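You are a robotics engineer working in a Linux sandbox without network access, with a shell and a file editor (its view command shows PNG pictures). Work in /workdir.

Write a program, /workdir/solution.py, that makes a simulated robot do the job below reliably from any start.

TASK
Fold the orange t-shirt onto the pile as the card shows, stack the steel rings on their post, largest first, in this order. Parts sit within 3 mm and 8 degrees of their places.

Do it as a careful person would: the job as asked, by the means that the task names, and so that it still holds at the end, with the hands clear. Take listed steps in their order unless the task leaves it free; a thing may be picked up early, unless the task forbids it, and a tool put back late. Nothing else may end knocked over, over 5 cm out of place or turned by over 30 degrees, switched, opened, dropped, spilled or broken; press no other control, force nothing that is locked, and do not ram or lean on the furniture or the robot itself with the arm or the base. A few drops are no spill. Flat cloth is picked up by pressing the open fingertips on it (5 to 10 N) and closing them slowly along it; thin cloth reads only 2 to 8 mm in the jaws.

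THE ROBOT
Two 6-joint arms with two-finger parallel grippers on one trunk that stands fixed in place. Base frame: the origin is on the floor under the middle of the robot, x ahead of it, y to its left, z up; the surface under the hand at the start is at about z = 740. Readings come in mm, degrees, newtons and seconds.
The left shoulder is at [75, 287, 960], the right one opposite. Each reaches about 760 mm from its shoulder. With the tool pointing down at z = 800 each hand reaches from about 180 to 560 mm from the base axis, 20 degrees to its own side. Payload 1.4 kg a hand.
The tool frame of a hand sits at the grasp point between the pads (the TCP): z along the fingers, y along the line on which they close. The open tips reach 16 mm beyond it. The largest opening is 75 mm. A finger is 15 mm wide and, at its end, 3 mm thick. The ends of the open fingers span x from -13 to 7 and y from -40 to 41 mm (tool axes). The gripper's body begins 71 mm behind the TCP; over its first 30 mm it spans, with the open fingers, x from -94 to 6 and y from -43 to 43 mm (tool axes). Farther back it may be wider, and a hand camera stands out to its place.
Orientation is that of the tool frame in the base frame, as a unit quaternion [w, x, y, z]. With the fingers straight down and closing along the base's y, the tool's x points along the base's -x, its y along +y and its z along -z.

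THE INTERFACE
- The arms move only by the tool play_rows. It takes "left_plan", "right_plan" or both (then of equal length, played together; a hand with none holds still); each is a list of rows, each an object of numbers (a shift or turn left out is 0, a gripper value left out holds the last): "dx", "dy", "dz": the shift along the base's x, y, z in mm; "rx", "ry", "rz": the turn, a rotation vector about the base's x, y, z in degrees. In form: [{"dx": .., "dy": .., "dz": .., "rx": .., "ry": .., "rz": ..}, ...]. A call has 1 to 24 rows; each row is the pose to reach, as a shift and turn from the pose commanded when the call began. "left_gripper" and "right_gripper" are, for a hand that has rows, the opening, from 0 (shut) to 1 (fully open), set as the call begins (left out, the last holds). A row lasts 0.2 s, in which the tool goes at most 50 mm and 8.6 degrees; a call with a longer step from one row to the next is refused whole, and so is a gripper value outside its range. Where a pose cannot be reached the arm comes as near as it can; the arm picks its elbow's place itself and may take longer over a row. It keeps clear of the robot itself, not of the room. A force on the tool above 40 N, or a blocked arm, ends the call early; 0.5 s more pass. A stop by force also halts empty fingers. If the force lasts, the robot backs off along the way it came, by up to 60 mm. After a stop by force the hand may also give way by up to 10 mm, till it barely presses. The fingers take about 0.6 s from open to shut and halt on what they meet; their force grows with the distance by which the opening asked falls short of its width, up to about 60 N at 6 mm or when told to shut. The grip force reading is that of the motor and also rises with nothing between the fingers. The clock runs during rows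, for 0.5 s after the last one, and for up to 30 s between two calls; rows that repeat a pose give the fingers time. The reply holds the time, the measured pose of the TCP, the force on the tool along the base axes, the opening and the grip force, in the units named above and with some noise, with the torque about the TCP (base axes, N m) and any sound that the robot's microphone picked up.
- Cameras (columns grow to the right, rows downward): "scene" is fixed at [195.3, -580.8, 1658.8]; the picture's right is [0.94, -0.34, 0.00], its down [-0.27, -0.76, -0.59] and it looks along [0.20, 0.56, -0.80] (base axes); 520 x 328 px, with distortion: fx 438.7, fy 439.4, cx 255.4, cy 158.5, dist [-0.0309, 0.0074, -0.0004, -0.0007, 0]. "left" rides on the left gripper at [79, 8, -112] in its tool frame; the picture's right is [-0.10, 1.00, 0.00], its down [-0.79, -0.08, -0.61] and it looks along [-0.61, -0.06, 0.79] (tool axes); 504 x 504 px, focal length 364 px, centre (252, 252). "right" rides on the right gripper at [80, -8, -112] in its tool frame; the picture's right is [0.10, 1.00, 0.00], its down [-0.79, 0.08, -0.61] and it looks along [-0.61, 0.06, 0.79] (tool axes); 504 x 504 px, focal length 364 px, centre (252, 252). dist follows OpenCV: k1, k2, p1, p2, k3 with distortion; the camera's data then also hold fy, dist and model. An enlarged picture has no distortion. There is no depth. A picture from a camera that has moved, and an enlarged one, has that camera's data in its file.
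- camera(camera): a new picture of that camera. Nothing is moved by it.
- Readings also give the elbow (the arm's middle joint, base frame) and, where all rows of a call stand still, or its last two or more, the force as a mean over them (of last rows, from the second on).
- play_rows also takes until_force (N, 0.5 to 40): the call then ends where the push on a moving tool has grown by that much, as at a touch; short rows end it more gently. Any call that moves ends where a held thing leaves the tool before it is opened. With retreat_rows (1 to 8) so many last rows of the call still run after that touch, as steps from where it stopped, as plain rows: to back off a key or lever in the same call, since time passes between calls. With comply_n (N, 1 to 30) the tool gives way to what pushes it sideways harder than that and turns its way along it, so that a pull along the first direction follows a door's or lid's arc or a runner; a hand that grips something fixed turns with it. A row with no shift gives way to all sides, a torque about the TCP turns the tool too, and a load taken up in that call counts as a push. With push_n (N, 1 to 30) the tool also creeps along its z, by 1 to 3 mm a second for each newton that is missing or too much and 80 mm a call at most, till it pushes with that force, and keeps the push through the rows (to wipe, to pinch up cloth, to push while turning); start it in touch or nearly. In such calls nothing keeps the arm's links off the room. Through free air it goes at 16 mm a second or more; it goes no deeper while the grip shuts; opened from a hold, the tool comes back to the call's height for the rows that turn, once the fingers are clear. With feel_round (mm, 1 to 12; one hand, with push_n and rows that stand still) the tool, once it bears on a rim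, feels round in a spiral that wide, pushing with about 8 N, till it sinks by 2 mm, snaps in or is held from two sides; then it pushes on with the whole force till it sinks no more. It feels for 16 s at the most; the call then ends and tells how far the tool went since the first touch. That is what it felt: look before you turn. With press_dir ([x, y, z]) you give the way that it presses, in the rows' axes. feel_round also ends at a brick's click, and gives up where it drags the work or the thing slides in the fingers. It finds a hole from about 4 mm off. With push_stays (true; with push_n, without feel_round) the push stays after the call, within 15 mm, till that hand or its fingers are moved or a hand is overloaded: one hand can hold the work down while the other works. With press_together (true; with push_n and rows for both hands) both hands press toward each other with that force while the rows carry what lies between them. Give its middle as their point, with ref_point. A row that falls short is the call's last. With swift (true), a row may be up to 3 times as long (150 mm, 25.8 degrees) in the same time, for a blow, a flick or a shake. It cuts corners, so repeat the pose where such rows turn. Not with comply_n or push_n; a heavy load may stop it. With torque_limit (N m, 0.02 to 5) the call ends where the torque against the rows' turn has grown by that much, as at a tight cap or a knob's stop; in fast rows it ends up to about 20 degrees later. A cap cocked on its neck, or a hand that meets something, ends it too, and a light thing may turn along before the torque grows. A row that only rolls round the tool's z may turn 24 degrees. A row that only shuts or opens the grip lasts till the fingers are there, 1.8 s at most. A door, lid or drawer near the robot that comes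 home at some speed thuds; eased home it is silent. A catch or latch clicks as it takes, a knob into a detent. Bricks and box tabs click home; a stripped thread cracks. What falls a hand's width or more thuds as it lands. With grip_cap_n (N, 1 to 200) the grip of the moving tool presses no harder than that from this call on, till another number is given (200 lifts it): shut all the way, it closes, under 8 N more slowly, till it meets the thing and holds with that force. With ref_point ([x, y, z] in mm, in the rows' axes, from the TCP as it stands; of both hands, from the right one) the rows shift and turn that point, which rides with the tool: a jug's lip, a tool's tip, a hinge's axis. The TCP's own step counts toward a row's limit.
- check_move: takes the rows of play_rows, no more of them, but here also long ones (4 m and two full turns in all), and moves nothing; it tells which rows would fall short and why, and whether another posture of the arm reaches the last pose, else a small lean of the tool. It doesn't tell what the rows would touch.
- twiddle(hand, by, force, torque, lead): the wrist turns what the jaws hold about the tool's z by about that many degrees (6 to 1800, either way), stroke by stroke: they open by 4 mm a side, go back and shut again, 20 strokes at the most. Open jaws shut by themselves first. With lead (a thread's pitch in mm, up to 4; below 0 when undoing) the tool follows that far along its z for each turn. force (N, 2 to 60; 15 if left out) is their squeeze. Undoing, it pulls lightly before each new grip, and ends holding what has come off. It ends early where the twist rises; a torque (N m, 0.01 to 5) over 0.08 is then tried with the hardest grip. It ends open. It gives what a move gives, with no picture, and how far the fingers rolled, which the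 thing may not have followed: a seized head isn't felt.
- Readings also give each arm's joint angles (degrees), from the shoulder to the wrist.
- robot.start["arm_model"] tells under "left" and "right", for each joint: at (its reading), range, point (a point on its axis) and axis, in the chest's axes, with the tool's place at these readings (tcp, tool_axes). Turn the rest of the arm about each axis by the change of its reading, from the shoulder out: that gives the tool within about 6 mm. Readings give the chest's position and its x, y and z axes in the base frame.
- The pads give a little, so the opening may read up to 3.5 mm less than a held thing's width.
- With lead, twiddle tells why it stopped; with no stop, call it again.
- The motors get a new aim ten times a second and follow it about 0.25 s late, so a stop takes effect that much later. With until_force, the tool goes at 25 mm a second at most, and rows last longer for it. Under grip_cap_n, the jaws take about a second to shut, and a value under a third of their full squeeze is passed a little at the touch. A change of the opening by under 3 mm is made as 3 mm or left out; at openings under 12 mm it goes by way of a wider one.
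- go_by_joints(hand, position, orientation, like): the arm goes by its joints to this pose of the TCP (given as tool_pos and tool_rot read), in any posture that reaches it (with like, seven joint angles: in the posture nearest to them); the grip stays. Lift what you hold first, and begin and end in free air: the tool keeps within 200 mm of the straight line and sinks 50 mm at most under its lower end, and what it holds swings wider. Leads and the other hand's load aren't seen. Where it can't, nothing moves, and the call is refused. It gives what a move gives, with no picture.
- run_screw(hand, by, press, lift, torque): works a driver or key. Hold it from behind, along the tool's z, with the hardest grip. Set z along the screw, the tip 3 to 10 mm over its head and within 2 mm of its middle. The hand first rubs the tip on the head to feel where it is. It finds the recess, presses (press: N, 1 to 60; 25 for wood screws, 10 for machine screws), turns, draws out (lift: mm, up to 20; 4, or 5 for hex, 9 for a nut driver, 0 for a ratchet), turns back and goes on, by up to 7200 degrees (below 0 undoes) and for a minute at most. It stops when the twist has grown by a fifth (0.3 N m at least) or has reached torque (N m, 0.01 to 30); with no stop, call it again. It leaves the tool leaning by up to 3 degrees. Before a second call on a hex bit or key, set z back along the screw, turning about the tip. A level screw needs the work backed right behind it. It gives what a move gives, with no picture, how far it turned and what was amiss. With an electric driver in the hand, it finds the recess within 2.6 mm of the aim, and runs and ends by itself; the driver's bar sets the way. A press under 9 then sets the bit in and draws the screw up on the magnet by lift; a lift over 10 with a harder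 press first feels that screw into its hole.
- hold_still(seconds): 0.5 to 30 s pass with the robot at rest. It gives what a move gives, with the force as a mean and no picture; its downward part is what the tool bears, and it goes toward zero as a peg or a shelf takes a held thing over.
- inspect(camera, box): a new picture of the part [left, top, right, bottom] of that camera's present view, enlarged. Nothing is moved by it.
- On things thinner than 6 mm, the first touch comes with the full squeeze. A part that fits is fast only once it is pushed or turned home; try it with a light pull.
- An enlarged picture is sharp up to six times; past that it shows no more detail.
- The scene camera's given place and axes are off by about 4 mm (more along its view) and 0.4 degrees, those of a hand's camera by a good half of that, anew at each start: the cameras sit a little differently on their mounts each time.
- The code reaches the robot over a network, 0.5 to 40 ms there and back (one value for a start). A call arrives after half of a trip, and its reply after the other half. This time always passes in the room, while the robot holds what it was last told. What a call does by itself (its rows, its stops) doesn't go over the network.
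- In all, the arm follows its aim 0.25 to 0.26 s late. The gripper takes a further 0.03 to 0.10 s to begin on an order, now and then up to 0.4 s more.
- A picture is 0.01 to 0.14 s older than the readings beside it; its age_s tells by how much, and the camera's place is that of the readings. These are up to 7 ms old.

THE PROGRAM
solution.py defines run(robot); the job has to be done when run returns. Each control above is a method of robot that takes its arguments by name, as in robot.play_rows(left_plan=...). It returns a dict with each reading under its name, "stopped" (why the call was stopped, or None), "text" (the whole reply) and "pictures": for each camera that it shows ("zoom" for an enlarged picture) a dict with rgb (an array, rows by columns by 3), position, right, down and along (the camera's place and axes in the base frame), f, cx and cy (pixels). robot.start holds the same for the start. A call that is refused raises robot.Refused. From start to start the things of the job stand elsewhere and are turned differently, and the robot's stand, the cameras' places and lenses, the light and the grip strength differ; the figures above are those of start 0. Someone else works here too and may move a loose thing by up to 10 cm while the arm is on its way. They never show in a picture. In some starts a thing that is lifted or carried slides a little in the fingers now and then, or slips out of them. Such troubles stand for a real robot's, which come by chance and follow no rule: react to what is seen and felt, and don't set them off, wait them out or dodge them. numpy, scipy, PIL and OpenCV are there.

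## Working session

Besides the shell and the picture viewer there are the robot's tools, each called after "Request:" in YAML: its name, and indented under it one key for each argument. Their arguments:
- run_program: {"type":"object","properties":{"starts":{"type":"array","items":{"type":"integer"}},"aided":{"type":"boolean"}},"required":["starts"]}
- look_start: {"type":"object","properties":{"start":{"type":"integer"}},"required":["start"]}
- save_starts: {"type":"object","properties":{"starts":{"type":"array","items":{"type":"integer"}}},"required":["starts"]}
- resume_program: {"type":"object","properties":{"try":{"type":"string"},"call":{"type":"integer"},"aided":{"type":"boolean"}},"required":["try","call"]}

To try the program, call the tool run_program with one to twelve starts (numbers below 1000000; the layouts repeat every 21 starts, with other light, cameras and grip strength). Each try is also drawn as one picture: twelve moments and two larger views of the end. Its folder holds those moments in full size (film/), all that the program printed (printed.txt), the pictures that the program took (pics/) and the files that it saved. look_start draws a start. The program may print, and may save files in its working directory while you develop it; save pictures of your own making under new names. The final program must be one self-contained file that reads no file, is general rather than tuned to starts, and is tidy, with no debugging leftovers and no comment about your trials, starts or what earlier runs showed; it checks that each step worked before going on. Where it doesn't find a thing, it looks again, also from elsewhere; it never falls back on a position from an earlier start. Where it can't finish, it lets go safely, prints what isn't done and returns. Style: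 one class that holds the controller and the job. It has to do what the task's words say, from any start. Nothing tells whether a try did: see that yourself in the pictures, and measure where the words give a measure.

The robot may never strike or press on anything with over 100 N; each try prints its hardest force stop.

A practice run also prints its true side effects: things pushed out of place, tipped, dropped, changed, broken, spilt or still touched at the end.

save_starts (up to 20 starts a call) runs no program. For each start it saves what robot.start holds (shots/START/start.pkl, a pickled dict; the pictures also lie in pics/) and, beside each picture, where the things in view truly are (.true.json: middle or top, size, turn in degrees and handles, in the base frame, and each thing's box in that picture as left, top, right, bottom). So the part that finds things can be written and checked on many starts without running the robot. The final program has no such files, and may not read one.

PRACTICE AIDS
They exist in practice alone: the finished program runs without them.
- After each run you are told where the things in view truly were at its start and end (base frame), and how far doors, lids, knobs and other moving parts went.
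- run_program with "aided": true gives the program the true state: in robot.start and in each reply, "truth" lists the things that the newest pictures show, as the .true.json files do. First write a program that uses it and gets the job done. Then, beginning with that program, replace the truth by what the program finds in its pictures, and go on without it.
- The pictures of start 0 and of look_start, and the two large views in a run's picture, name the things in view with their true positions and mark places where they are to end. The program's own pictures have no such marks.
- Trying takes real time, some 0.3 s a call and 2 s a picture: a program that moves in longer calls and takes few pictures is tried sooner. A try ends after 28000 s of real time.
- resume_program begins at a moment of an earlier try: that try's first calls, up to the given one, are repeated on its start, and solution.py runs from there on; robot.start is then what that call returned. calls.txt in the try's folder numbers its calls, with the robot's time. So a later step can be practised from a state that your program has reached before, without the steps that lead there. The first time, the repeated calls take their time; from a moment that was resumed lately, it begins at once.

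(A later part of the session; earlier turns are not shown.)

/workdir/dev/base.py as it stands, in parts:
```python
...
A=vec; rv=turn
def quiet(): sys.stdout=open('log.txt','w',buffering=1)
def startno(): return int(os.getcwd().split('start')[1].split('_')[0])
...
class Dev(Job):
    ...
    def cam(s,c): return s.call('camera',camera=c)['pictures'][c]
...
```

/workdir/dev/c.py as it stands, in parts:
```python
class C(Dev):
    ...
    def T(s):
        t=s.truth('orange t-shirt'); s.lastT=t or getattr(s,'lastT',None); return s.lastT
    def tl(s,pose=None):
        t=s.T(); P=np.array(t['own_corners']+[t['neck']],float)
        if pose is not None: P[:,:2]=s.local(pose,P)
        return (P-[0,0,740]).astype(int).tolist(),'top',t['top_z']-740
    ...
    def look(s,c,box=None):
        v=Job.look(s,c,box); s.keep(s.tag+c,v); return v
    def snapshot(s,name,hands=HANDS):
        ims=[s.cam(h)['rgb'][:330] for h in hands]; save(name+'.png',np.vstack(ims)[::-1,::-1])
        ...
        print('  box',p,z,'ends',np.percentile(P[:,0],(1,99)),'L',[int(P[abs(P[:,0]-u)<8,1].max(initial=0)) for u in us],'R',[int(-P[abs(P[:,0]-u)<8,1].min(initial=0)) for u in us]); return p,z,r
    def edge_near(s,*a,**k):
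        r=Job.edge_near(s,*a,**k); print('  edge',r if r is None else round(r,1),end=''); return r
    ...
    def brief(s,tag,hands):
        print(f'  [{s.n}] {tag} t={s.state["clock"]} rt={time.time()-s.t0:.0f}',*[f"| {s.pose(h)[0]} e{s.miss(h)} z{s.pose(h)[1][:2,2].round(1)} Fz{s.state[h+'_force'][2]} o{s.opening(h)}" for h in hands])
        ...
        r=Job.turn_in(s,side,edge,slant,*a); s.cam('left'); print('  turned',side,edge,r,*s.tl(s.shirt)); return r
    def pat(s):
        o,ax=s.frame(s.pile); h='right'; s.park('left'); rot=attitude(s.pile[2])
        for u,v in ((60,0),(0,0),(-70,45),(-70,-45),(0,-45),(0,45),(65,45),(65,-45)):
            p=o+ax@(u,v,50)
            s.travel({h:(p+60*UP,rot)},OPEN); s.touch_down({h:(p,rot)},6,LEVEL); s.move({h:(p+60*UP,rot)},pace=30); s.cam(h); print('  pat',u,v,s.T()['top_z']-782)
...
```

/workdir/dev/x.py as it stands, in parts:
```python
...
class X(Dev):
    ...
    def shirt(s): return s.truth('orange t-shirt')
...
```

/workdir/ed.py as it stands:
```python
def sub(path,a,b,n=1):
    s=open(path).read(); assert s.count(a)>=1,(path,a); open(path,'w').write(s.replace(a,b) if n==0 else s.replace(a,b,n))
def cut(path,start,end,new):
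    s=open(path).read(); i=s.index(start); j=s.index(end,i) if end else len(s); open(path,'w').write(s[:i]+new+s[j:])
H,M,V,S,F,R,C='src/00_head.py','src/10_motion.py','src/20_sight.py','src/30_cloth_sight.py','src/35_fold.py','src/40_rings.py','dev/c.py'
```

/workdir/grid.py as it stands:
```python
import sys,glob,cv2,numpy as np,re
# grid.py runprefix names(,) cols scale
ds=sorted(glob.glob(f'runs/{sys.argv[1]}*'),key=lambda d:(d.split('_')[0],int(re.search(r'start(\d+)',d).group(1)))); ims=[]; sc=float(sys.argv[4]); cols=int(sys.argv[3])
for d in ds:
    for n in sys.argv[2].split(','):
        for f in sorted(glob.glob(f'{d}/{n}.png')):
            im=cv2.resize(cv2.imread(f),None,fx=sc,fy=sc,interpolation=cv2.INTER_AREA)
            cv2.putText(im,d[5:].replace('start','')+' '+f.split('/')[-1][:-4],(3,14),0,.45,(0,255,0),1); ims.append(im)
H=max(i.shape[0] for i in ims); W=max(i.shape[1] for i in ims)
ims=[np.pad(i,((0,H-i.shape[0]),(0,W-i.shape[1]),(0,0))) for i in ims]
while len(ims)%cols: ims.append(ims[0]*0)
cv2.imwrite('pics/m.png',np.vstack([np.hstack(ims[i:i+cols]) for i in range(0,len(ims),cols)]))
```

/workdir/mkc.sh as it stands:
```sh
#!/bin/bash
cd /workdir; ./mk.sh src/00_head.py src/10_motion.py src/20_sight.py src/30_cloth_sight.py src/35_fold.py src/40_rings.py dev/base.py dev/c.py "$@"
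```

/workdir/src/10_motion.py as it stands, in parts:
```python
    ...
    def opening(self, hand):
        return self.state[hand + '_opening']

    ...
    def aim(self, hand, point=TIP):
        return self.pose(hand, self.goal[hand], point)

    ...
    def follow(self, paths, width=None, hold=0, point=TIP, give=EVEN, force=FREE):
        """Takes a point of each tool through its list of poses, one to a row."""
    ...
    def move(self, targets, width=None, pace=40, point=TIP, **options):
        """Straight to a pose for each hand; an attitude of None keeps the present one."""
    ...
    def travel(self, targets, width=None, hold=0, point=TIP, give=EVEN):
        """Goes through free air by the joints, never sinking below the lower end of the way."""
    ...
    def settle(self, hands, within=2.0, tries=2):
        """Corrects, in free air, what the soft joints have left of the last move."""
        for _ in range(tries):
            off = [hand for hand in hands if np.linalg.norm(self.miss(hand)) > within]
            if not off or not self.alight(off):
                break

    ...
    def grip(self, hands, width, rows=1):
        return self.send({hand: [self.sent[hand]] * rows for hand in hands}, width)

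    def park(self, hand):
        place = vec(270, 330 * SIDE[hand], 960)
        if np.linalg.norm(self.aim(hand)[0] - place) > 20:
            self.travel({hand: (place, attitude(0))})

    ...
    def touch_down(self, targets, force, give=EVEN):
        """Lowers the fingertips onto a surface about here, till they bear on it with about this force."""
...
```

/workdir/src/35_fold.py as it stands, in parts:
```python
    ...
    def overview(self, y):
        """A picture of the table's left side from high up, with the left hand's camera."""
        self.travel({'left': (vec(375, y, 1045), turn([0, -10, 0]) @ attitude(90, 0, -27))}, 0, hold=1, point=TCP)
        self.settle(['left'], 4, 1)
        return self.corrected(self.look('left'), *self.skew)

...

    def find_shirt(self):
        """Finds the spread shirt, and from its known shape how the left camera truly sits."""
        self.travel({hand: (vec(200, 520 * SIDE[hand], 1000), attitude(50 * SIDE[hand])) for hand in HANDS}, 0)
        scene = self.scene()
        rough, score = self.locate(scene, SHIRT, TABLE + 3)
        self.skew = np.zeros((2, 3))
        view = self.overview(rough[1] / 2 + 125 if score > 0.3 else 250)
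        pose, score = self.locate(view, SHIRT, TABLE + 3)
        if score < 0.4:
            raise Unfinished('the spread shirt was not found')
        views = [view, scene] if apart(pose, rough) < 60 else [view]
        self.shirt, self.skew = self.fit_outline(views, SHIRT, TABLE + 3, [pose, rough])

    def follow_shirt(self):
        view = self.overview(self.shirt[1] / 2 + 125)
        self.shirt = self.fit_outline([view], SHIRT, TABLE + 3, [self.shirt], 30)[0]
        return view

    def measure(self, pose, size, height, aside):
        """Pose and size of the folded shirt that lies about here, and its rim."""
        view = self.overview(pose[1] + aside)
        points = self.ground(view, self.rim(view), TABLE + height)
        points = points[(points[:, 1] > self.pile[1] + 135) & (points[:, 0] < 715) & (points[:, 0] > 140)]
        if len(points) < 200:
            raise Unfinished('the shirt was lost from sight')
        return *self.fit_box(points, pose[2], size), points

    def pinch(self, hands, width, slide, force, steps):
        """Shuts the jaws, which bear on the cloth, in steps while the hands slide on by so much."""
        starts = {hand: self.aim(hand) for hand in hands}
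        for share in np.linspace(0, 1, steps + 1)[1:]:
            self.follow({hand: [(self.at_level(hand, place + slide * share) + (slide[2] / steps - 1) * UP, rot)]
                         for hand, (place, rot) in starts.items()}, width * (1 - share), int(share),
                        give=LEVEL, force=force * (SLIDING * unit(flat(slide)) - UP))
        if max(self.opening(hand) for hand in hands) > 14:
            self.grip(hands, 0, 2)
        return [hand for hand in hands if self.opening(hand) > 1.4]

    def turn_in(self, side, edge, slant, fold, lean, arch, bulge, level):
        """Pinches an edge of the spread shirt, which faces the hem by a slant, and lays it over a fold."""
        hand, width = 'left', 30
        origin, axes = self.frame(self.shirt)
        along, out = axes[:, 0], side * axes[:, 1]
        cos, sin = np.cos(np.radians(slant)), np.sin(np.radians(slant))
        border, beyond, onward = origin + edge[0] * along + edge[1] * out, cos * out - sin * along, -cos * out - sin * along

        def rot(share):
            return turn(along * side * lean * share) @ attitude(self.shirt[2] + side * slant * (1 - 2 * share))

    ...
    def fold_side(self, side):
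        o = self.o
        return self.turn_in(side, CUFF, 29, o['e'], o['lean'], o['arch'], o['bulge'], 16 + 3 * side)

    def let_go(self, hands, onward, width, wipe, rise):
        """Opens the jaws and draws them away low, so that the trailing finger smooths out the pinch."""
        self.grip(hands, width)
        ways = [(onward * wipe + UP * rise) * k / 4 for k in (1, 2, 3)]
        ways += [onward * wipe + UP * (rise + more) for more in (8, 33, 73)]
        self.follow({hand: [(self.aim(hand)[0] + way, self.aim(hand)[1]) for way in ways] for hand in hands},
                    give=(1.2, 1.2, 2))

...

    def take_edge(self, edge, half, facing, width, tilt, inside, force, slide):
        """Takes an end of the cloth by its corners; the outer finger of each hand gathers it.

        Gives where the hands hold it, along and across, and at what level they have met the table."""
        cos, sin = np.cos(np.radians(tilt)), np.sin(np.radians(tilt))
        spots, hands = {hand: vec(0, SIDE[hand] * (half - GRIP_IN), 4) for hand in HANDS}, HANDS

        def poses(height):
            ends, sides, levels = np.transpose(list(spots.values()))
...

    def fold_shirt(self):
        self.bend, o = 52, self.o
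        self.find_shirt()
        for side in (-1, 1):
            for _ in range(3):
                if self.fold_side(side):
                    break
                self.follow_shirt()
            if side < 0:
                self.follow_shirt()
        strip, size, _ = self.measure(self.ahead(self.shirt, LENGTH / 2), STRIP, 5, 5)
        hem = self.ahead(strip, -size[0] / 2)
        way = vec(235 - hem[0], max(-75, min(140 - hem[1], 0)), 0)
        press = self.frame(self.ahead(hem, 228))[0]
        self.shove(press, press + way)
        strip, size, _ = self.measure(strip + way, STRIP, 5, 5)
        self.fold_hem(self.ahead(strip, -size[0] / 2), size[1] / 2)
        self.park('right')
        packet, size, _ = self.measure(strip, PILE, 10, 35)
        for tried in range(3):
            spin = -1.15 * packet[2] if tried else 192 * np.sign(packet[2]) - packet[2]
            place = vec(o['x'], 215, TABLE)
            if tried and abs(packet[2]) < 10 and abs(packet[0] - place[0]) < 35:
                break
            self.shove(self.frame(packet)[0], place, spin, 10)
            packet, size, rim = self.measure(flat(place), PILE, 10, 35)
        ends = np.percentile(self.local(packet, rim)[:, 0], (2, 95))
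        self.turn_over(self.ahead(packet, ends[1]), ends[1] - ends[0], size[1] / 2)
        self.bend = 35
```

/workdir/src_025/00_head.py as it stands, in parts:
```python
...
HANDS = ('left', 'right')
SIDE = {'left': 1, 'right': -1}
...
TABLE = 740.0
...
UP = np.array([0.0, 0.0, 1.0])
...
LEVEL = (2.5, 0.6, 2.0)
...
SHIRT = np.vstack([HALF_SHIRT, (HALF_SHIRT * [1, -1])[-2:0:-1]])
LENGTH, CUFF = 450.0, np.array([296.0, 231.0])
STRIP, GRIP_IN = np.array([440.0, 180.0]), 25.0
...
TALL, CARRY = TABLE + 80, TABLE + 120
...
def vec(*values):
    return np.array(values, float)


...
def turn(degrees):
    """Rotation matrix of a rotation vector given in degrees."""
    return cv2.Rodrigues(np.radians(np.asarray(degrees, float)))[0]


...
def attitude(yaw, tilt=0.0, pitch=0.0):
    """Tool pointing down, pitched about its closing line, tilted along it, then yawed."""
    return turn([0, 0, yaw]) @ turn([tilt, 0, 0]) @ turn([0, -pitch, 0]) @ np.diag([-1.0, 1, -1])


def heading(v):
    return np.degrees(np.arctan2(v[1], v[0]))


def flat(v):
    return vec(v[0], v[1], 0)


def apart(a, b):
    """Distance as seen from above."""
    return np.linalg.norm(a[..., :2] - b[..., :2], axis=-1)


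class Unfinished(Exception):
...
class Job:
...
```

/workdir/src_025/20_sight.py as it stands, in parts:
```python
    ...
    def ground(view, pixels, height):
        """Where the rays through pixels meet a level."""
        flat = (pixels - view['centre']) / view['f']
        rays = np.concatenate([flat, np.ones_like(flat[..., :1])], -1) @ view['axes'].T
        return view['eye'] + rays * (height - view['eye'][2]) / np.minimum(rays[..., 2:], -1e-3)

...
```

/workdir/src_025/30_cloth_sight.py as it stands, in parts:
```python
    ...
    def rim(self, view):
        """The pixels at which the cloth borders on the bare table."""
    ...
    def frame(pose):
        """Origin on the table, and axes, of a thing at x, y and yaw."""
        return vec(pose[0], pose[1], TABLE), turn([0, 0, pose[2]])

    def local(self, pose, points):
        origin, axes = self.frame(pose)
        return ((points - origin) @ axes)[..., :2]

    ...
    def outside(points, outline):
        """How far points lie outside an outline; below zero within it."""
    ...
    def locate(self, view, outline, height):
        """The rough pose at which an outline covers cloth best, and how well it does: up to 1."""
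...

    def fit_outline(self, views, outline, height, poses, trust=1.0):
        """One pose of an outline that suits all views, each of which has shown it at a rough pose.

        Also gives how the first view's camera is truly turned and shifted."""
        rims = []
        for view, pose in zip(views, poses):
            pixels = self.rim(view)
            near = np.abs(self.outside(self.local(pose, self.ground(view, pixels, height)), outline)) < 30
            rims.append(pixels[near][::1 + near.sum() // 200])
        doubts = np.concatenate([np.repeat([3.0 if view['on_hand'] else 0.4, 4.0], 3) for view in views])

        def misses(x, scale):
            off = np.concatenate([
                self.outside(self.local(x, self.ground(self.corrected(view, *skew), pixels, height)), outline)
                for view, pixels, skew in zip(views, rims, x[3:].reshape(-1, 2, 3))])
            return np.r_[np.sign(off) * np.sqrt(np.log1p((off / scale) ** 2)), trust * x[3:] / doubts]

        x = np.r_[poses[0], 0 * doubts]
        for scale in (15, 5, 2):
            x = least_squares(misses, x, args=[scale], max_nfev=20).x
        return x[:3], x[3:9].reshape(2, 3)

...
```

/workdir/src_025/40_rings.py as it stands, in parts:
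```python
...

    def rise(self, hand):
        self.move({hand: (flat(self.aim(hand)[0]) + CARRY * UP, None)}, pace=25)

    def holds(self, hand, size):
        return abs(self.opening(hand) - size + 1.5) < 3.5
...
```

View /workdir/pics/m1.png

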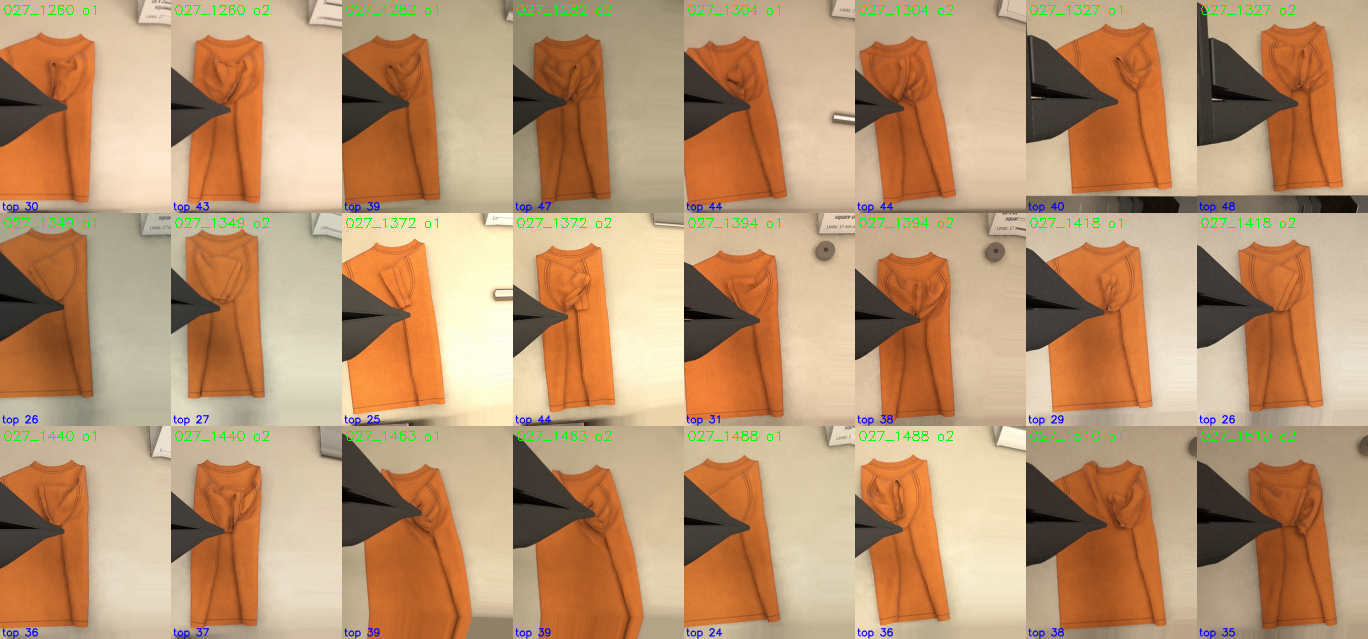

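```bash
cd /workdir; for r in 018 019 020 021 022 023 024; do for d in runs/${r}_*; do [ -f $d/log.txt ] && echo "$d $(head -1 $d/log.txt | cut -c1-110) $(grep -h 'turned' $d/log.txt | head -2 | sed 's/.*True//' | awk '{print $(NF-4),$(NF-3),$NF}' | tr '\n' ' ')"; done; done | cut -c6-220 | head -70
```

```text
018_start9 ("left hand would fall short: row 2, 3 (row 2: the arm would meet the robot's body; short by 22.0 mm and 0.0 d 
019_start252 {'e': 96, 'keep': 1, 'h': 290, 't1': 30, 'short': 30, 'drag': 8, 'wipe': 0, 'bulge': 20, 'du': 8, 'hk': 0.45,  
019_start277 {'e': 96, 'keep': 1, 'h': 290, 't1': 30, 'short': 30, 'drag': 8, 'wipe': 0, 'bulge': 35, 'du': 8, 'hk': 0.5, ' 
019_start299 {'e': 96, 'keep': 1, 'h': 290, 't1': 30, 'short': 30, 'drag': 8, 'wipe': 30, 'bulge': 20, 'du': 8, 'hk': 0.65, 
019_start321 {'e': 96, 'keep': 1, 'h': 290, 't1': 30, 'short': 30, 'drag': 8, 'wipe': 30, 'bulge': 35, 'du': 15, 'hk': 0.6, 
019_start344 {'e': 96, 'keep': 1, 'h': 290, 't1': 30, 'short': 30, 'drag': 8, 'wipe': 0, 'bulge': 20, 'du': 8, 'hk': 0.45,  
019_start371 {'e': 96, 'keep': 1, 'h': 290, 't1': 30, 'short': 30, 'drag': 8, 'wipe': 0, 'bulge': 35, 'du': 8, 'hk': 0.5, ' 
019_start397 {'e': 96, 'keep': 1, 'h': 240, 't1': 30, 'short': 30, 'drag': 8, 'wipe': 30, 'bulge': 20, 'du': 8, 'hk': 0.65, 
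019_start400 {'e': 96, 'keep': 1, 'h': 240, 't1': 30, 'short': 30, 'drag': 8, 'wipe': 30, 'bulge': 35, 'du': 15, 'hk': 0.6, 
019_start422 {'e': 96, 'keep': 1, 'h': 240, 't1': 30, 'short': 30, 'drag': 8, 'wipe': 0, 'bulge': 20, 'du': 8, 'hk': 0.45,  
019_start448 {'e': 96, 'keep': 1, 'h': 240, 't1': 30, 'short': 30, 'drag': 8, 'wipe': 0, 'bulge': 35, 'du': 8, 'hk': 0.5, ' 
019_start473 {'e': 96, 'keep': 1, 'h': 240, 't1': 30, 'short': 30, 'drag': 8, 'wipe': 30, 'bulge': 20, 'du': 8, 'hk': 0.65, 
019_start499 {'e': 96, 'keep': 1, 'h': 240, 't1': 30, 'short': 30, 'drag': 8, 'wipe': 30, 'bulge': 35, 'du': 15, 'hk': 0.6, 
020_start504 {'e': 92, 'ef': 92, 'lean': 60, 'h': 280, 't1': 30, 'short': 12, 'drag': 8, 'hem': (36, 6, -8), 'over': 0, 'lo [438, 52, 26.0 [423, -41, 43.0 
020_start529 {'e': 92, 'ef': 92, 'lean': 30, 'h': 280, 't1': 30, 'short': 12, 'drag': 8, 'hem': (36, 6, -8), 'over': 0, 'lo [427, -8, 29.0 [423, -13, 30.0 
020_start547 {'e': 92, 'ef': 92, 'lean': 60, 'h': 280, 't1': 30, 'short': 12, 'drag': 8, 'hem': (36, 6, -8), 'over': 0, 'lo [431, 1, 29.0 [428, 0, 28.0 
020_start578 {'e': 92, 'ef': 92, 'lean': 30, 'h': 280, 't1': 30, 'short': 12, 'drag': 8, 'hem': (36, 6, -8), 'over': 0, 'lo [430, 6, 32.0 [431, 9, 27.0 
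020_start593 {'e': 92, 'ef': 92, 'lean': 60, 'h': 280, 't1': 30, 'short': 12, 'drag': 8, 'hem': (36, 6, -8), 'over': 0, 'lo [430, 1, 9.0 [416, 32, 36.0 
020_start628 {'e': 92, 'ef': 92, 'lean': 30, 'h': 280, 't1': 30, 'short': 12, 'drag': 8, 'hem': (36, 6, -8), 'over': 0, 'lo [421, -5, 28.0 [421, -5, 28.0 
020_start633 {'e': 92, 'ef': 92, 'lean': 60, 'h': 280, 't1': 30, 'short': 12, 'drag': 8, 'hem': (36, 6, -8), 'over': 0, 'lo [433, 48, 30.0 [422, -32, 34.0 
020_start659 {'e': 92, 'ef': 92, 'lean': 30, 'h': 280, 't1': 30, 'short': 12, 'drag': 8, 'hem': (36, 6, -8), 'over': 0, 'lo [432, -4, 27.0 [428, -8, 36.0 
020_start686 {'e': 92, 'ef': 92, 'lean': 60, 'h': 280, 't1': 30, 'short': 12, 'drag': 8, 'hem': (36, 6, -8), 'over': 0, 'lo [422, -8, 30.0 [409, 37, 47.0 
020_start709 {'e': 92, 'ef': 92, 'lean': 30, 'h': 280, 't1': 30, 'short': 12, 'drag': 8, 'hem': (36, 6, -8), 'over': 0, 'lo [428, -15, 32.0 [426, -9, 36.0 
020_start731 {'e': 92, 'ef': 92, 'lean': 60, 'h': 280, 't1': 30, 'short': 12, 'drag': 8, 'hem': (36, 6, -8), 'over': 0, 'lo [434, -5, 27.0 [428, 42, 29.0 
020_start753 {'e': 92, 'ef': 92, 'lean': 30, 'h': 280, 't1': 30, 'short': 12, 'drag': 8, 'hem': (36, 6, -8), 'over': 0, 'lo [424, -18, 36.0 [417, -15, 36.0 
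021_start0 -35 270 215 robot's body; 51. degrees about axes) 
022_start1005 {'e': 92, 'lean': 30, 'bulge': 20, 'arch': 47, 'h': 280, 't1': 30, 'drag': 8, 'hem': (36, 6, -8), 'over': 0, ' [429, -7, 36.0 [436, 16, 38.0 
022_start756 {'e': 92, 'lean': 30, 'bulge': 20, 'arch': 47, 'h': 280, 't1': 30, 'drag': 8, 'hem': (36, 6, -8), 'over': 0, ' [438, 1, 35.0 [438, 14, 40.0 
022_start781 {'e': 92, 'lean': 30, 'bulge': 20, 'arch': 47, 'h': 280, 't1': 30, 'drag': 8, 'hem': (36, 6, -8), 'over': 0, ' [434, -16, 44.0 [436, 9, 41.0 
022_start799 {'e': 92, 'lean': 30, 'bulge': 20, 'arch': 47, 'h': 280, 't1': 30, 'drag': 8, 'hem': (36, 6, -8), 'over': 0, ' [431, -10, 27.0 [431, 10, 39.0 
022_start830 {'e': 92, 'lean': 30, 'bulge': 20, 'arch': 47, 'h': 280, 't1': 30, 'drag': 8, 'hem': (36, 6, -8), 'over': 0, ' [419, 31, 40.0 [425, 20, 43.0 
022_start845 {'e': 92, 'lean': 30, 'bulge': 20, 'arch': 47, 'h': 280, 't1': 30, 'drag': 8, 'hem': (36, 6, -8), 'over': 0, ' [429, -4, 23.0 [425, -3, 41.0 
022_start880 {'e': 92, 'lean': 30, 'bulge': 20, 'arch': 47, 'h': 280, 't1': 30, 'drag': 8, 'hem': (36, 6, -8), 'over': 0, ' [426, -5, 29.0 [426, 4, 37.0 
022_start885 {'e': 92, 'lean': 30, 'bulge': 20, 'arch': 47, 'h': 280, 't1': 30, 'drag': 8, 'hem': (36, 6, -8), 'over': 0, ' [435, -11, 36.0 [434, -8, 42.0 
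022_start911 {'e': 92, 'lean': 30, 'bulge': 20, 'arch': 47, 'h': 280, 't1': 30, 'drag': 8, 'hem': (36, 6, -8), 'over': 0, ' [437, -3, 36.0 [435, -2, 31.0 
022_start938 {'e': 92, 'lean': 30, 'bulge': 20, 'arch': 47, 'h': 280, 't1': 30, 'drag': 8, 'hem': (36, 6, -8), 'over': 0, ' [424, 4, 32.0 [432, -5, 43.0 
022_start961 {'e': 92, 'lean': 30, 'bulge': 20, 'arch': 47, 'h': 280, 't1': 30, 'drag': 8, 'hem': (36, 6, -8), 'over': 0, ' [420, -4, 38.0 [418, -15, 28.0 
022_start983 {'e': 92, 'lean': 30, 'bulge': 20, 'arch': 47, 'h': 280, 't1': 30, 'drag': 8, 'hem': (36, 6, -8), 'over': 0, ' [433, 2, 33.0 [433, 17, 38.0 
023_start781 wall 1798211761.8820403 
024_start885 wall 1798212116.7021616 
```

```bash
cd /workdir; python3 grid.py 027 side 4 0.66
```

```text
(no output)
```

View /workdir/pics/m.png

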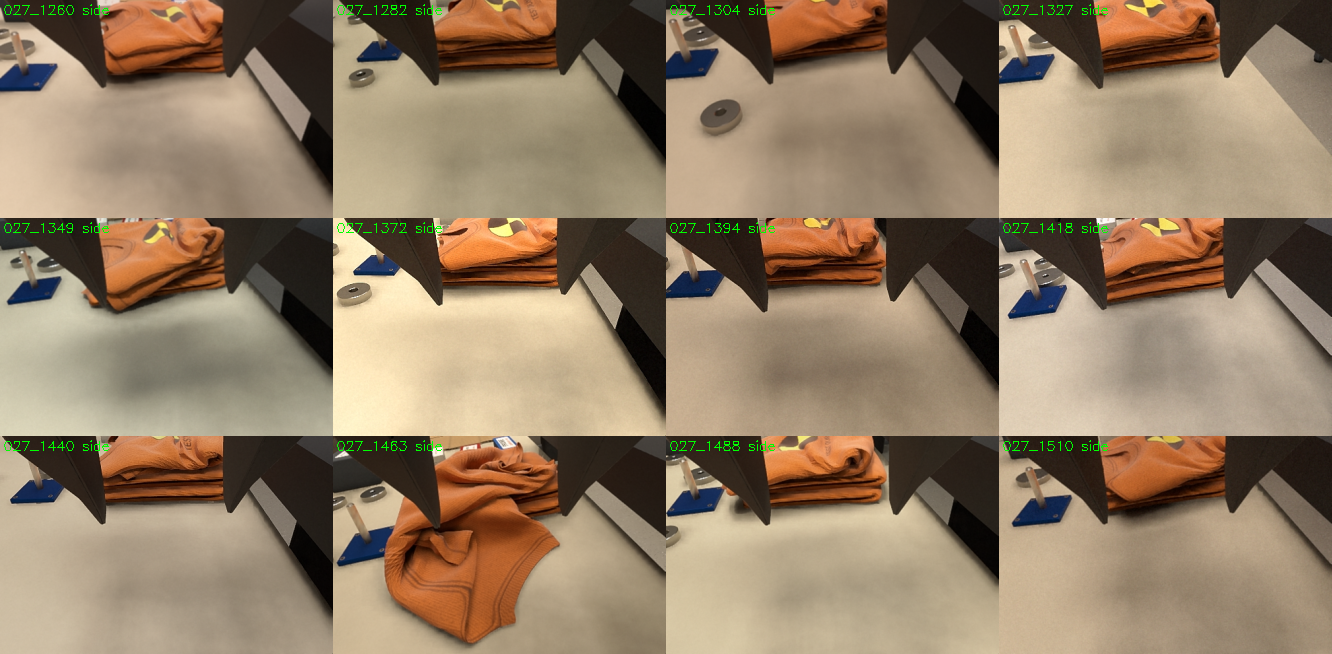

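```bash
cd /workdir; cp -r src src_027; cat > p.py <<'E'
from ed import *
cut(S,"    def edge_near(",None,'''    def fit_part(self, view, outline, pose, spot):
        """Where a spot on a flat outline, expected at a pose, lies in a view from close by; or None."""
        points = self.local(pose, self.ground(view, self.rim(view), TABLE + 3))
        points = points[apart(points, spot) < 110][::4]
        if len(points) < 60:
            return None
        shift = min(np.mgrid[-64:65:8, -64:65:8].reshape(2, -1).T,
                    key=lambda shift: np.abs(self.outside(points[::3] - shift, outline)).clip(0, 10).mean())
        fit = least_squares(
            lambda x: np.r_[self.outside(spot + (points - x[:2] - spot) @ turn([0, 0, x[2]])[:2, :2], outline), x[2]],
            vec(*shift, 0), loss='soft_l1', f_scale=3)
        origin, axes = self.frame(pose)
        return origin + axes[:, :2] @ (spot + fit.x[:2]) if (np.abs(fit.fun) < 7).mean() > 0.7 else None
''')
cut(F,"    def find_shirt(","    def measure(",'''    def find_shirt(self):
        """Finds the spread shirt, and from its known shape how the left camera truly sits."""
        self.travel({hand: (vec(200, 520 * SIDE[hand], 1000), attitude(50 * SIDE[hand])) for hand in HANDS}, 0)
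        scene = self.scene()
        rough, score = self.locate(scene, SHIRT, TABLE + 3)
        self.skew = np.zeros((2, 3))
        view = self.overview(rough[1] / 2 + 125 if score > 0.3 else 250)
        pose, score = self.locate(view, SHIRT, TABLE + 3)
        if score < 0.4:
            raise Unfinished('the spread shirt was not found')
        views = [view, scene] if apart(pose, rough) < 60 else [view]
        self.shirt, self.skew = self.fit_outline(views, SHIRT, TABLE + 3, [pose, rough])
        left, right = self.cuff(1), self.cuff(-1)
        if left is None or right is None:
            raise Unfinished('the sleeves were not found')
        yaw = heading(left - right) - 90
        pose = self.ahead(vec(*(left + right)[:2] / 2, yaw), -CUFF[0])
        self.shirt, self.skew = self.fit_outline([view], SHIRT, TABLE + 3, [self.shirt], known=pose)
        return right

    def over_cuff(self, side, share=0.0, lean=0.0):
        """The left hand's attitude across a cuff, as it has turned with a share of the fold."""
        along = self.frame(self.shirt)[1][:, 0]
        return turn(along * side * lean * share) @ attitude(self.shirt[2] + side * SLANT * (1 - 2 * share))

    def cuff(self, side):
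        """Takes the left hand over a cuff, and gives the middle of its edge as seen from there."""
        (origin, axes), rot, spot = self.frame(self.shirt), self.over_cuff(side), CUFF * (1, side)
        place = origin + axes[:, :2] @ spot + side * -17 * rot[:, 1]
        if apart(self.aim('left')[0], place) > 40:
            self.rise('left', TABLE + 85)
            self.travel({'left': (place + 85 * UP, rot)}, 30, give=LEVEL)
        self.move({'left': (place + 26 * UP, rot)}, 30, pace=20, hold=1, give=LEVEL)
        self.settle(['left'], 4, 1)
        return self.fit_part(self.look('left'), SHIRT, self.shirt, spot)

    def follow_shirt(self):
        view = self.overview(self.shirt[1] / 2 + 125)
        self.shirt = self.fit_outline([view], SHIRT, TABLE + 3, [self.shirt], 30)[0]
        return view

''')
cut(F,"    def turn_in(","    def let_go(",'''    def fold_side(self, side, cuff):
        """Pinches a cuff and lays it on the shirt's middle, so that the whole side folds in with it."""
        o = self.o
        hand, width, (origin, axes) = 'left', o['bite'], self.frame(self.shirt)
        along, out, level = axes[:, 0], side * axes[:, 1], o['level'] + 3 * side
        beyond = side * self.over_cuff(side)[:, 1]
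        self.grip([hand], width)
        self.touch_down({hand: (cuff - beyond * (2 + width / 2) + 2 * UP, self.over_cuff(side))}, 5, LEVEL)
        if not self.pinch([hand], width, -beyond * width / 2, 5, 2):
            self.grip([hand], 30)
            return False
        start = cuff - beyond * (2 + width)
        ahead, aside = CUFF - (2 + width) * vec(beyond @ along, beyond @ out)
        end, path = origin + (ahead + 8) * along + (2 * o['e'] - aside + 3) * out, []
        for share in np.linspace(0, 1, 16)[1:]:
            rise, way = np.sin(np.pi * share), (1 - np.cos(np.pi * share)) / 2
            path.append((start + (end - start) * way - 20 * rise ** 2 * along
                         + (2 + (level - 2) * way + 47 * rise) * UP, self.over_cuff(side, share, o['lean'])))
        self.follow({hand: path}, give=LEVEL)
        held = self.opening(hand) > 0.8
        self.let_go([hand], -side * self.over_cuff(side, 1)[:, 1], *o['off'])
        return held

''')
cut(F,"        self.find_shirt()\n","        strip, size, _ = self.measure(self.ahead(self.shirt","""        self.fold_sides()
""")
sub(F,"    def fold_shirt(self):",'''    def fold_sides(self):
        cuff = self.find_shirt()
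        for side in (-1, 1):
            for _ in range(4):
                if cuff is not None and self.fold_side(side, cuff):
                    break
                cuff = self.cuff(side)
            else:
                raise Unfinished('a sleeve could not be folded in')
            if side < 0:
                self.follow_shirt()
            cuff = None

    def fold_shirt(self):''')
sub(S,"poses, trust=1.0):","poses, trust=1.0, known=None):")
sub(S,"            return np.r_[np.sign(off) * np.sqrt(np.log1p((off / scale) ** 2)), trust * x[3:] / doubts]",
"            return np.r_[np.sign(off) * np.sqrt(np.log1p((off / scale) ** 2)), trust * x[3:] / doubts,\n                         [] if known is None else (x[:3] - known) * (3, 3, 15)]")
sub(H,"LENGTH, CUFF = 450.0, np.array([296.0, 231.0])","LENGTH, CUFF, SLANT = 450.0, np.array([296.0, 231.0]), 29.0")
sub(R,'''    def rise(self, hand):
        self.move({hand: (flat(self.aim(hand)[0]) + CARRY * UP, None)}, pace=25)

''','')
sub(M,"    def park(self, hand):",'''    def rise(self, hand, height=CARRY):
        """Goes straight up to a height, if it is lower."""
        if self.aim(hand)[0][2] < height - 5:
            self.move({hand: (flat(self.aim(hand)[0]) + height * UP, None)}, pace=25)

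    def park(self, hand):''')
cut(C,"    def edge_near(","    def take_edge(",'''    def fit_part(s,v,outline,pose,spot):
        r=Job.fit_part(s,v,outline,pose,spot); print('  cuff',r if r is None else s.local(pose,r)-spot); return r
    def true_pose(s):
        t=s.T(); c=np.array(t['own_corners']); o=(c[0]+c[1])/2; return A(*o[:2],heading(t['neck']-o))
    def fit_outline(s,*a,**k):
        r=Job.fit_outline(s,*a,**k); print('  outline',r[0],r[1].ravel()); return r
''')
cut(C,"    def turn_in(","    def pat(",'''    def fold_side(s,side,cuff):
        r=Job.fold_side(s,side,cuff); s.cam('left'); print('  turned',side,r,*s.tl(s.shirt)); return r
''')
E
python3 p.py; cat > dev/s1.py <<'E'

import traceback
class S1(C):
    def let_go(s,hands,onward,width,wipe,rise):
        s.brief('laid',hands); s.snapshot(f'w{s.no}a',['left']); print('   a',*s.tl(s.shirt))
        s.grip(hands,width); s.snapshot(f'w{s.no}b',['left']); print('   b',*s.tl(s.shirt))
        ways=[(onward*wipe+UP*rise)*k/4 for k in (1,2,3)]+[onward*wipe+UP*(rise+more) for more in (8,33,73)]
        p,R=s.aim('left')
        s.follow({'left':[(p+w,R) for w in ways[:4]]},give=(1.2,1.2,2)); s.snapshot(f'w{s.no}c',['left']); print('   c',*s.tl(s.shirt))
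        s.follow({'left':[(p+w,R) for w in ways[4:]]},give=(1.2,1.2,2))
def run(robot):
    quiet(); b=S1(robot); k=startno()//21%12
    b.o=dict(e=96,**(dict(bite=30,lean=30,level=16,off=(24,55,4)),dict(bite=30,lean=0,level=18,off=(36,0,4)),dict(bite=30,lean=-25,level=18,off=(28,-25,6)),dict(bite=22,lean=30,level=18,off=(30,28,10)))[(k+3)%4 if k not in(2,11) else 0]); print(b.o)
    try:
        b.pile=A(290,-150,0); b.bend=52; print('true',[t for t in robot.start['truth'] if 'own_corners' in t and 'orange' in t['name']][:1] and b.true_pose())
        b.fold_sides(); b.measure(b.ahead(b.shirt,LENGTH/2),STRIP,5,5)
    except Exception: print(traceback.format_exc())
E
./mkc.sh dev/s1.py && python3 fake.py 3 /workdir/fk.py; tail -20 /tmp/f_start3/log.txt | cut -c1-200; python3 -c "
for s in (1260,1282,1304,1327,1349,1372,1394,1418,1440,1463,1488,1510):
    k=s//21%12; print(s,s%21,(k+3)%4 if k not in(2,11) else 0)"
```

```text
  [17] down t=27.6 rt=4 | [492.8  88.7 743.1] e[-14.3   8.    3. ] z[ 0.1 -0. ] Fz0.6 o22.0
  [19] shut t=29.2 rt=4 | [514.2  98.6 743.1] e[2.4 7.9 0.6] z[ 0.1 -0. ] Fz0.6 o3
  [20] laid t=32.7 rt=4 | [503.  315.4 750.3] e[-1.5 -0.6 -4.7] z[ 0.  -0.5] Fz0.6 o3
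   a [[0, -165, 2], [0, 166, 2], [346, 252, 3], [346, -252, 3], [434, 0, 2]] top 10.0
   b [[0, -165, 2], [0, 166, 2], [346, 252, 3], [346, -252, 3], [434, 0, 2]] top 10.0
   c [[0, -165, 2], [0, 166, 2], [346, 252, 3], [346, -252, 3], [434, 0, 2]] top 10.0
  turned -1 True [[0, -165, 2], [0, 166, 2], [346, 252, 3], [346, -252, 3], [434, 0, 2]] top 10.0
o1 [[202, 114, 2], [180, 446, 2], [519, 555, 3], [553, 51, 3], [624, 309, 2]] top 10.0
  outline [190.8 279.8   3.9] [ 0.  -0.1 -0.   0.   0.   0. ]
  shirt [190.8 279.8   3.9] fold [167, 167, 196, 0, 173]
  cuff [-0.1  0. ]
  [37] down t=48.6 rt=5 | [467.1 513.4 743.2] e[-10.2  -6.    3.1] z[-0.  0.] Fz0.6 o22.0
  [39] shut t=50.2 rt=5 | [491.1 505.8 743.1] e[ 7.7 -4.4  0.6] z[0.1 0. ] Fz0.6 o3
  [40] laid t=53.7 rt=5 | [511.6 285.2 753.8] e[ 5.  -1.  -7.2] z[0.  0.5] Fz0.6 o3
   a [[0, -166, 2], [0, 166, 2], [346, 252, 3], [345, -252, 3], [434, 0, 2]] top 10.0
   b [[0, -166, 2], [0, 166, 2], [346, 252, 3], [345, -252, 3], [434, 0, 2]] top 10.0
   c [[0, -166, 2], [0, 166, 2], [346, 252, 3], [345, -252, 3], [434, 0, 2]] top 10.0
  turned 1 True [[0, -166, 2], [0, 166, 2], [346, 252, 3], [345, -252, 3], [434, 0, 2]] top 10.0
o2 [[202, 114, 2], [180, 446, 2], [519, 555, 3], [553, 51, 3], [624, 309, 2]] top 10.0
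  box [409.5 294.5   3.8] [437.8 184.7] ends [-219.8  220.4] L [93, 93, 0, 0, 93] R [93, 93, 93, 93, 93]
1260 0 3
1282 1 0
1304 2 0
1327 4 2
1349 5 3
1372 7 0
1394 8 1
1418 11 2
1440 12 3
1463 14 0
1488 18 1
1510 19 0
```

```bash
cd /workdir; python3 - <<'E'
from ed import *
sub('dev/s1.py',"[(k+3)%4 if k not in(2,11) else 0]","[(3,1,0,2,3,2,1,2,3,0,1,0)[k]]")
E
./mkc.sh dev/s1.py
```

```text
(no output)
```

Request:
run_program:
  starts: [1260,1282,1304,1327,1349,1372,1394,1418,1440,1463,1488,1510]
  aided: true

```text
start 1260: the program ran to its end; ended at 94 s after 78 calls; force stops 0; side effects: none; picture: runs/028_start1260/film.png
truly, at the start (base frame, mm): orange t-shirt middle [415.0, 296.0, 742.0], its own corners (two of the hem, then the upper outer ends) [[185.0, 127.0, 742.0], [182.0, 460.0, 742.0], [527.0, 550.0, 743.0], [533.0, 45.0, 743.0]], the middle of its top edge [618.0, 298.0, 742.0], 100% lying open; large ballast ring middle [538.0, -168.0, 746.0], turned -92.0 degrees; medium ballast ring middle [569.0, -40.0, 746.0], turned -77.0 degrees; small ballast ring middle [487.0, -257.0, 746.0], turned 135.0 degrees; tiny ballast ring middle [605.0, -239.0, 746.0], turned 64.0 degrees; brown carton left bottom flap middle [250.0, -560.0, 748.0], turned to 0.0 degrees (shut 90.0, open 0.0); probe box middle [230.0, -360.0, 755.0], turned -87.0 degrees; brown carton left wall middle [335.0, -560.0, 748.0], turned to 2.0 degrees (shut 90.0, open 0.0); gauge block box middle [320.0, -360.0, 754.0], turned -94.0 degrees; brown carton front bottom flap middle [246.0, -595.0, 742.0], turned to 0.0 degrees (shut 90.0, open 0.0); brown carton middle [335.0, -595.0, 742.0], turned -90.0 degrees; load cell box middle [410.0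, -360.0, 760.0], turned -85.0 degrees; brown carton left top flap middle [420.0, -560.0, 748.0], turned to 0.0 degrees (shut 90.0, open 0.0); brown carton front top flap middle [424.0, -595.0, 742.0], turned to 0.0 degrees (shut 90.0, open 0.0); brown carton back bottom flap middle [246.0, -745.0, 751.0], turned to 0.0 degrees (shut 90.0, open 0.0); brown carton back wall middle [335.0, -745.0, 751.0], turned to 178.0 degrees (shut 90.0, open 0.0)
truly, at the end (base frame, mm): orange t-shirt middle [408.0, 284.0, 749.0], its own corners (two of the hem, then the upper outer ends) [[192.0, 226.0, 746.0], [189.0, 387.0, 747.0], [477.0, 281.0, 769.0], [535.0, 267.0, 754.0]], the middle of its top edge [605.0, 268.0, 742.0], 51% lying open; large ballast ring middle [538.0, -168.0, 746.0], turned -92.0 degrees; medium ballast ring middle [569.0, -40.0, 746.0], turned -77.0 degrees; small ballast ring middle [487.0, -257.0, 746.0], turned 135.0 degrees; tiny ballast ring middle [605.0, -239.0, 746.0], turned 64.0 degrees; brown carton left bottom flap middle [250.0, -560.0, 748.0], turned to 0.0 degrees (shut 90.0, open 0.0); brown carton front bottom flap middle [246.0, -595.0, 742.0], turned to 0.0 degrees (shut 90.0, open 0.0); brown carton left wall middle [335.0, -560.0, 748.0], turned to 2.0 degrees (shut 90.0, open 0.0); probe box middle [230.0, -360.0, 755.0], turned -87.0 degrees; brown carton middle [335.0, -595.0, 742.0], turned -90.0 degrees; gauge block box middle [320.0, -360.0, 754.0], turned -94.0 degrees; brown carton back bottom flap middle [246.0, -745.0, 751.0], turned to 0.0 degrees (shut 90.0, open 0.0); brown carton left top flap middle [420.0, -560.0, 748.0], turned to 0.0 degrees (shut 90.0, open 0.0); brown carton front top flap middle [424.0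, -595.0, 742.0], turned to 0.0 degrees (shut 90.0, open 0.0); load cell box middle [410.0, -360.0, 760.0], turned -85.0 degrees; brown carton back wall middle [335.0, -745.0, 751.0], turned to 178.0 degrees (shut 90.0, open 0.0)
truly, parts that move: brown carton left bottom flap turns from 90 (shut) to 0 (open) degrees: 0 at the start, 0 to 0 on the way, 0 at the end; brown carton left wall turns from 90 (shut) to 0 (open) degrees: 2 at the start, 2 to 2 on the way, 2 at the end; brown carton front bottom flap turns from 90 (shut) to 0 (open) degrees: 0 at the start, 0 to 0 on the way, 0 at the end; brown carton left top flap turns from 90 (shut) to 0 (open) degrees: 0 at the start, 0 to 0 on the way, 0 at the end; brown carton front top flap turns from 90 (shut) to 0 (open) degrees: 0 at the start, 0 to 0 on the way, 0 at the end; brown carton back bottom flap turns from 90 (shut) to 0 (open) degrees: 0 at the start, 0 to 0 on the way, 0 at the end; brown carton back wall turns from 90 (shut) to 0 (open) degrees: 178 at the start, 178 to 178 on the way, 178 at the end

start 1282: the program ran to its end; ended at 63 s after 46 calls; force stops 0; side effects: none; picture: runs/028_start1282/film.png
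truly, at the start (base frame, mm): orange t-shirt middle [411.0, 298.0, 742.0], its own corners (two of the hem, then the upper outer ends) [[196.0, 110.0, 742.0], [165.0, 442.0, 742.0], [502.0, 559.0, 743.0], [549.0, 57.0, 743.0]], the middle of its top edge [613.0, 316.0, 742.0], 100% lying open; large ballast ring middle [480.0, -180.0, 746.0], turned -90.0 degrees; medium ballast ring middle [606.0, -109.0, 746.0], turned -51.0 degrees; small ballast ring middle [597.0, -243.0, 746.0], turned 15.0 degrees; tiny ballast ring middle [479.0, 4.0, 746.0], turned 140.0 degrees; probe box middle [230.0, -360.0, 755.0], turned -87.0 degrees; brown carton left bottom flap middle [250.0, -560.0, 748.0], turned to 0.0 degrees (shut 90.0, open 0.0); gauge block box middle [320.0, -360.0, 754.0], turned -94.0 degrees; brown carton left wall middle [335.0, -560.0, 748.0], turned to 2.0 degrees (shut 90.0, open 0.0); brown carton front bottom flap middle [246.0, -595.0, 742.0], turned to 0.0 degrees (shut 90.0, open 0.0); load cell box middle [410.0, -360.0, 760.0], turned -85.0 degrees; brown carton middle [335.0, -595.0, 742.0], turned -90.0 degrees; brown carton left top flap middle [420.0, -560.0, 748.0], turned to 0.0 degrees (shut 90.0, open 0.0); folded orange t-shirt middle [292.0, -92.0, 771.0], turned -91.0 degrees; brown carton front top flap middle [424.0, -595.0, 742.0], turned to 0.0 degrees (shut 90.0, open 0.0); folded orange t-shirt middle [302.0, -90.0, 750.0], turned -94.0 degrees
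truly, at the end (base frame, mm): orange t-shirt middle [411.0, 299.0, 749.0], its own corners (two of the hem, then the upper outer ends) [[197.0, 208.0, 746.0], [180.0, 353.0, 747.0], [539.0, 286.0, 774.0], [547.0, 316.0, 755.0]], the middle of its top edge [610.0, 316.0, 742.0], 52% lying open; large ballast ring middle [480.0, -180.0, 746.0], turned -90.0 degrees; medium ballast ring middle [606.0, -109.0, 746.0], turned -51.0 degrees; small ballast ring middle [597.0, -243.0, 746.0], turned 15.0 degrees; tiny ballast ring middle [479.0, 4.0, 746.0], turned 140.0 degrees; brown carton left bottom flap middle [250.0, -560.0, 748.0], turned to 0.0 degrees (shut 90.0, open 0.0); brown carton front bottom flap middle [246.0, -595.0, 742.0], turned to 0.0 degrees (shut 90.0, open 0.0); probe box middle [230.0, -360.0, 755.0], turned -87.0 degrees; brown carton left wall middle [335.0, -560.0, 748.0], turned to 2.0 degrees (shut 90.0, open 0.0); brown carton middle [335.0, -595.0, 742.0], turned -90.0 degrees; gauge block box middle [320.0, -360.0, 754.0], turned -94.0 degrees; brown carton left top flap middle [420.0, -560.0, 748.0], turned to 0.0 degrees (shut 90.0, open 0.0); brown carton back bottom flap middle [246.0, -745.0, 751.0], turned to 0.0 degrees (shut 90.0, open 0.0); load cell box middle [410.0, -360.0, 760.0], turned -85.0 degrees; brown carton front top flap middle [424.0, -595.0, 742.0], turned to 0.0 degrees (shut 90.0, open 0.0); brown carton back wall middle [335.0, -745.0, 751.0], turned to 178.0 degrees (shut 90.0, open 0.0)
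truly, parts that move: brown carton left bottom flap turns from 90 (shut) to 0 (open) degrees: 0 at the start, 0 to 0 on the way, 0 at the end; brown carton left wall turns from 90 (shut) to 0 (open) degrees: 2 at the start, 2 to 2 on the way, 2 at the end; brown carton front bottom flap turns from 90 (shut) to 0 (open) degrees: 0 at the start, 0 to 0 on the way, 0 at the end; brown carton left top flap turns from 90 (shut) to 0 (open) degrees: 0 at the start, 0 to 0 on the way, 0 at the end; brown carton front top flap turns from 90 (shut) to 0 (open) degrees: 0 at the start, 0 to 0 on the way, 0 at the end; brown carton back bottom flap turns from 90 (shut) to 0 (open) degrees: 0 at the start, 0 to 0 on the way, 0 at the end; brown carton back wall turns from 90 (shut) to 0 (open) degrees: 178 at the start, 178 to 178 on the way, 178 at the end

start 1304: the program ran to its end; ended at 59 s after 45 calls; force stops 0; side effects: none; picture: runs/028_start1304/film.png
truly, at the start (base frame, mm): orange t-shirt middle [416.0, 297.0, 742.0], its own corners (two of the hem, then the upper outer ends) [[206.0, 103.0, 742.0], [166.0, 434.0, 742.0], [499.0, 561.0, 743.0], [561.0, 60.0, 743.0]], the middle of its top edge [617.0, 322.0, 742.0], 100% lying open; large ballast ring middle [490.0, -164.0, 746.0], turned -93.0 degrees; medium ballast ring middle [565.0, -47.0, 746.0], turned 99.0 degrees; small ballast ring middle [403.0, 33.0, 746.0], turned -107.0 degrees; tiny ballast ring middle [533.0, -235.0, 746.0], turned 107.0 degrees; probe box middle [230.0, -360.0, 755.0], turned -87.0 degrees; brown carton left bottom flap middle [250.0, -560.0, 748.0], turned to 0.0 degrees (shut 90.0, open 0.0); gauge block box middle [320.0, -360.0, 754.0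], turned -94.0 degrees; brown carton left wall middle [335.0, -560.0, 748.0], turned to 2.0 degrees (shut 90.0, open 0.0); brown carton front bottom flap middle [246.0, -595.0, 742.0], turned to 0.0 degrees (shut 90.0, open 0.0); brown carton middle [335.0, -595.0, 742.0], turned -90.0 degrees; load cell box middle [410.0, -360.0, 760.0], turned -85.0 degrees; brown carton left top flap middle [420.0, -560.0, 748.0], turned to 0.0 degrees (shut 90.0, open 0.0); brown carton front top flap middle [424.0, -595.0, 742.0], turned to 0.0 degrees (shut 90.0, open 0.0); address label middle [560.0, -380.0, 815.0], turned -90.0 degrees; folded orange t-shirt middle [288.0, -162.0, 771.0], turned -86.0 degrees
truly, at the end (base frame, mm): orange t-shirt middle [415.0, 295.0, 747.0], its own corners (two of the hem, then the upper outer ends) [[200.0, 186.0, 747.0], [192.0, 334.0, 746.0], [545.0, 294.0, 781.0], [526.0, 354.0, 747.0]], the middle of its top edge [611.0, 327.0, 742.0], 54% lying open; large ballast ring middle [490.0, -164.0, 746.0], turned -93.0 degrees; medium ballast ring middle [565.0, -47.0, 746.0], turned 99.0 degrees; small ballast ring middle [403.0, 33.0, 746.0], turned -107.0 degrees; tiny ballast ring middle [533.0, -235.0, 746.0], turned 107.0 degrees; brown carton left bottom flap middle [250.0, -560.0, 748.0], turned to 0.0 degrees (shut 90.0, open 0.0); brown carton front bottom flap middle [246.0, -595.0, 742.0], turned to 0.0 degrees (shut 90.0, open 0.0); brown carton left wall middle [335.0, -560.0, 748.0], turned to 2.0 degrees (shut 90.0, open 0.0); probe box middle [230.0, -360.0, 755.0], turned -87.0 degrees; brown carton middle [335.0, -595.0, 742.0], turned -90.0 degrees; gauge block box middle [320.0, -360.0, 754.0], turned -94.0 degrees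; brown carton back bottom flap middle [246.0, -745.0, 751.0], turned to 0.0 degrees (shut 90.0, open 0.0); brown carton left top flap middle [420.0, -560.0, 748.0], turned to 0.0 degrees (shut 90.0, open 0.0); brown carton front top flap middle [424.0, -595.0, 742.0], turned to 0.0 degrees (shut 90.0, open 0.0); brown carton back wall middle [335.0, -745.0, 751.0], turned to 178.0 degrees (shut 90.0, open 0.0); load cell box middle [410.0, -360.0, 760.0], turned -85.0 degrees
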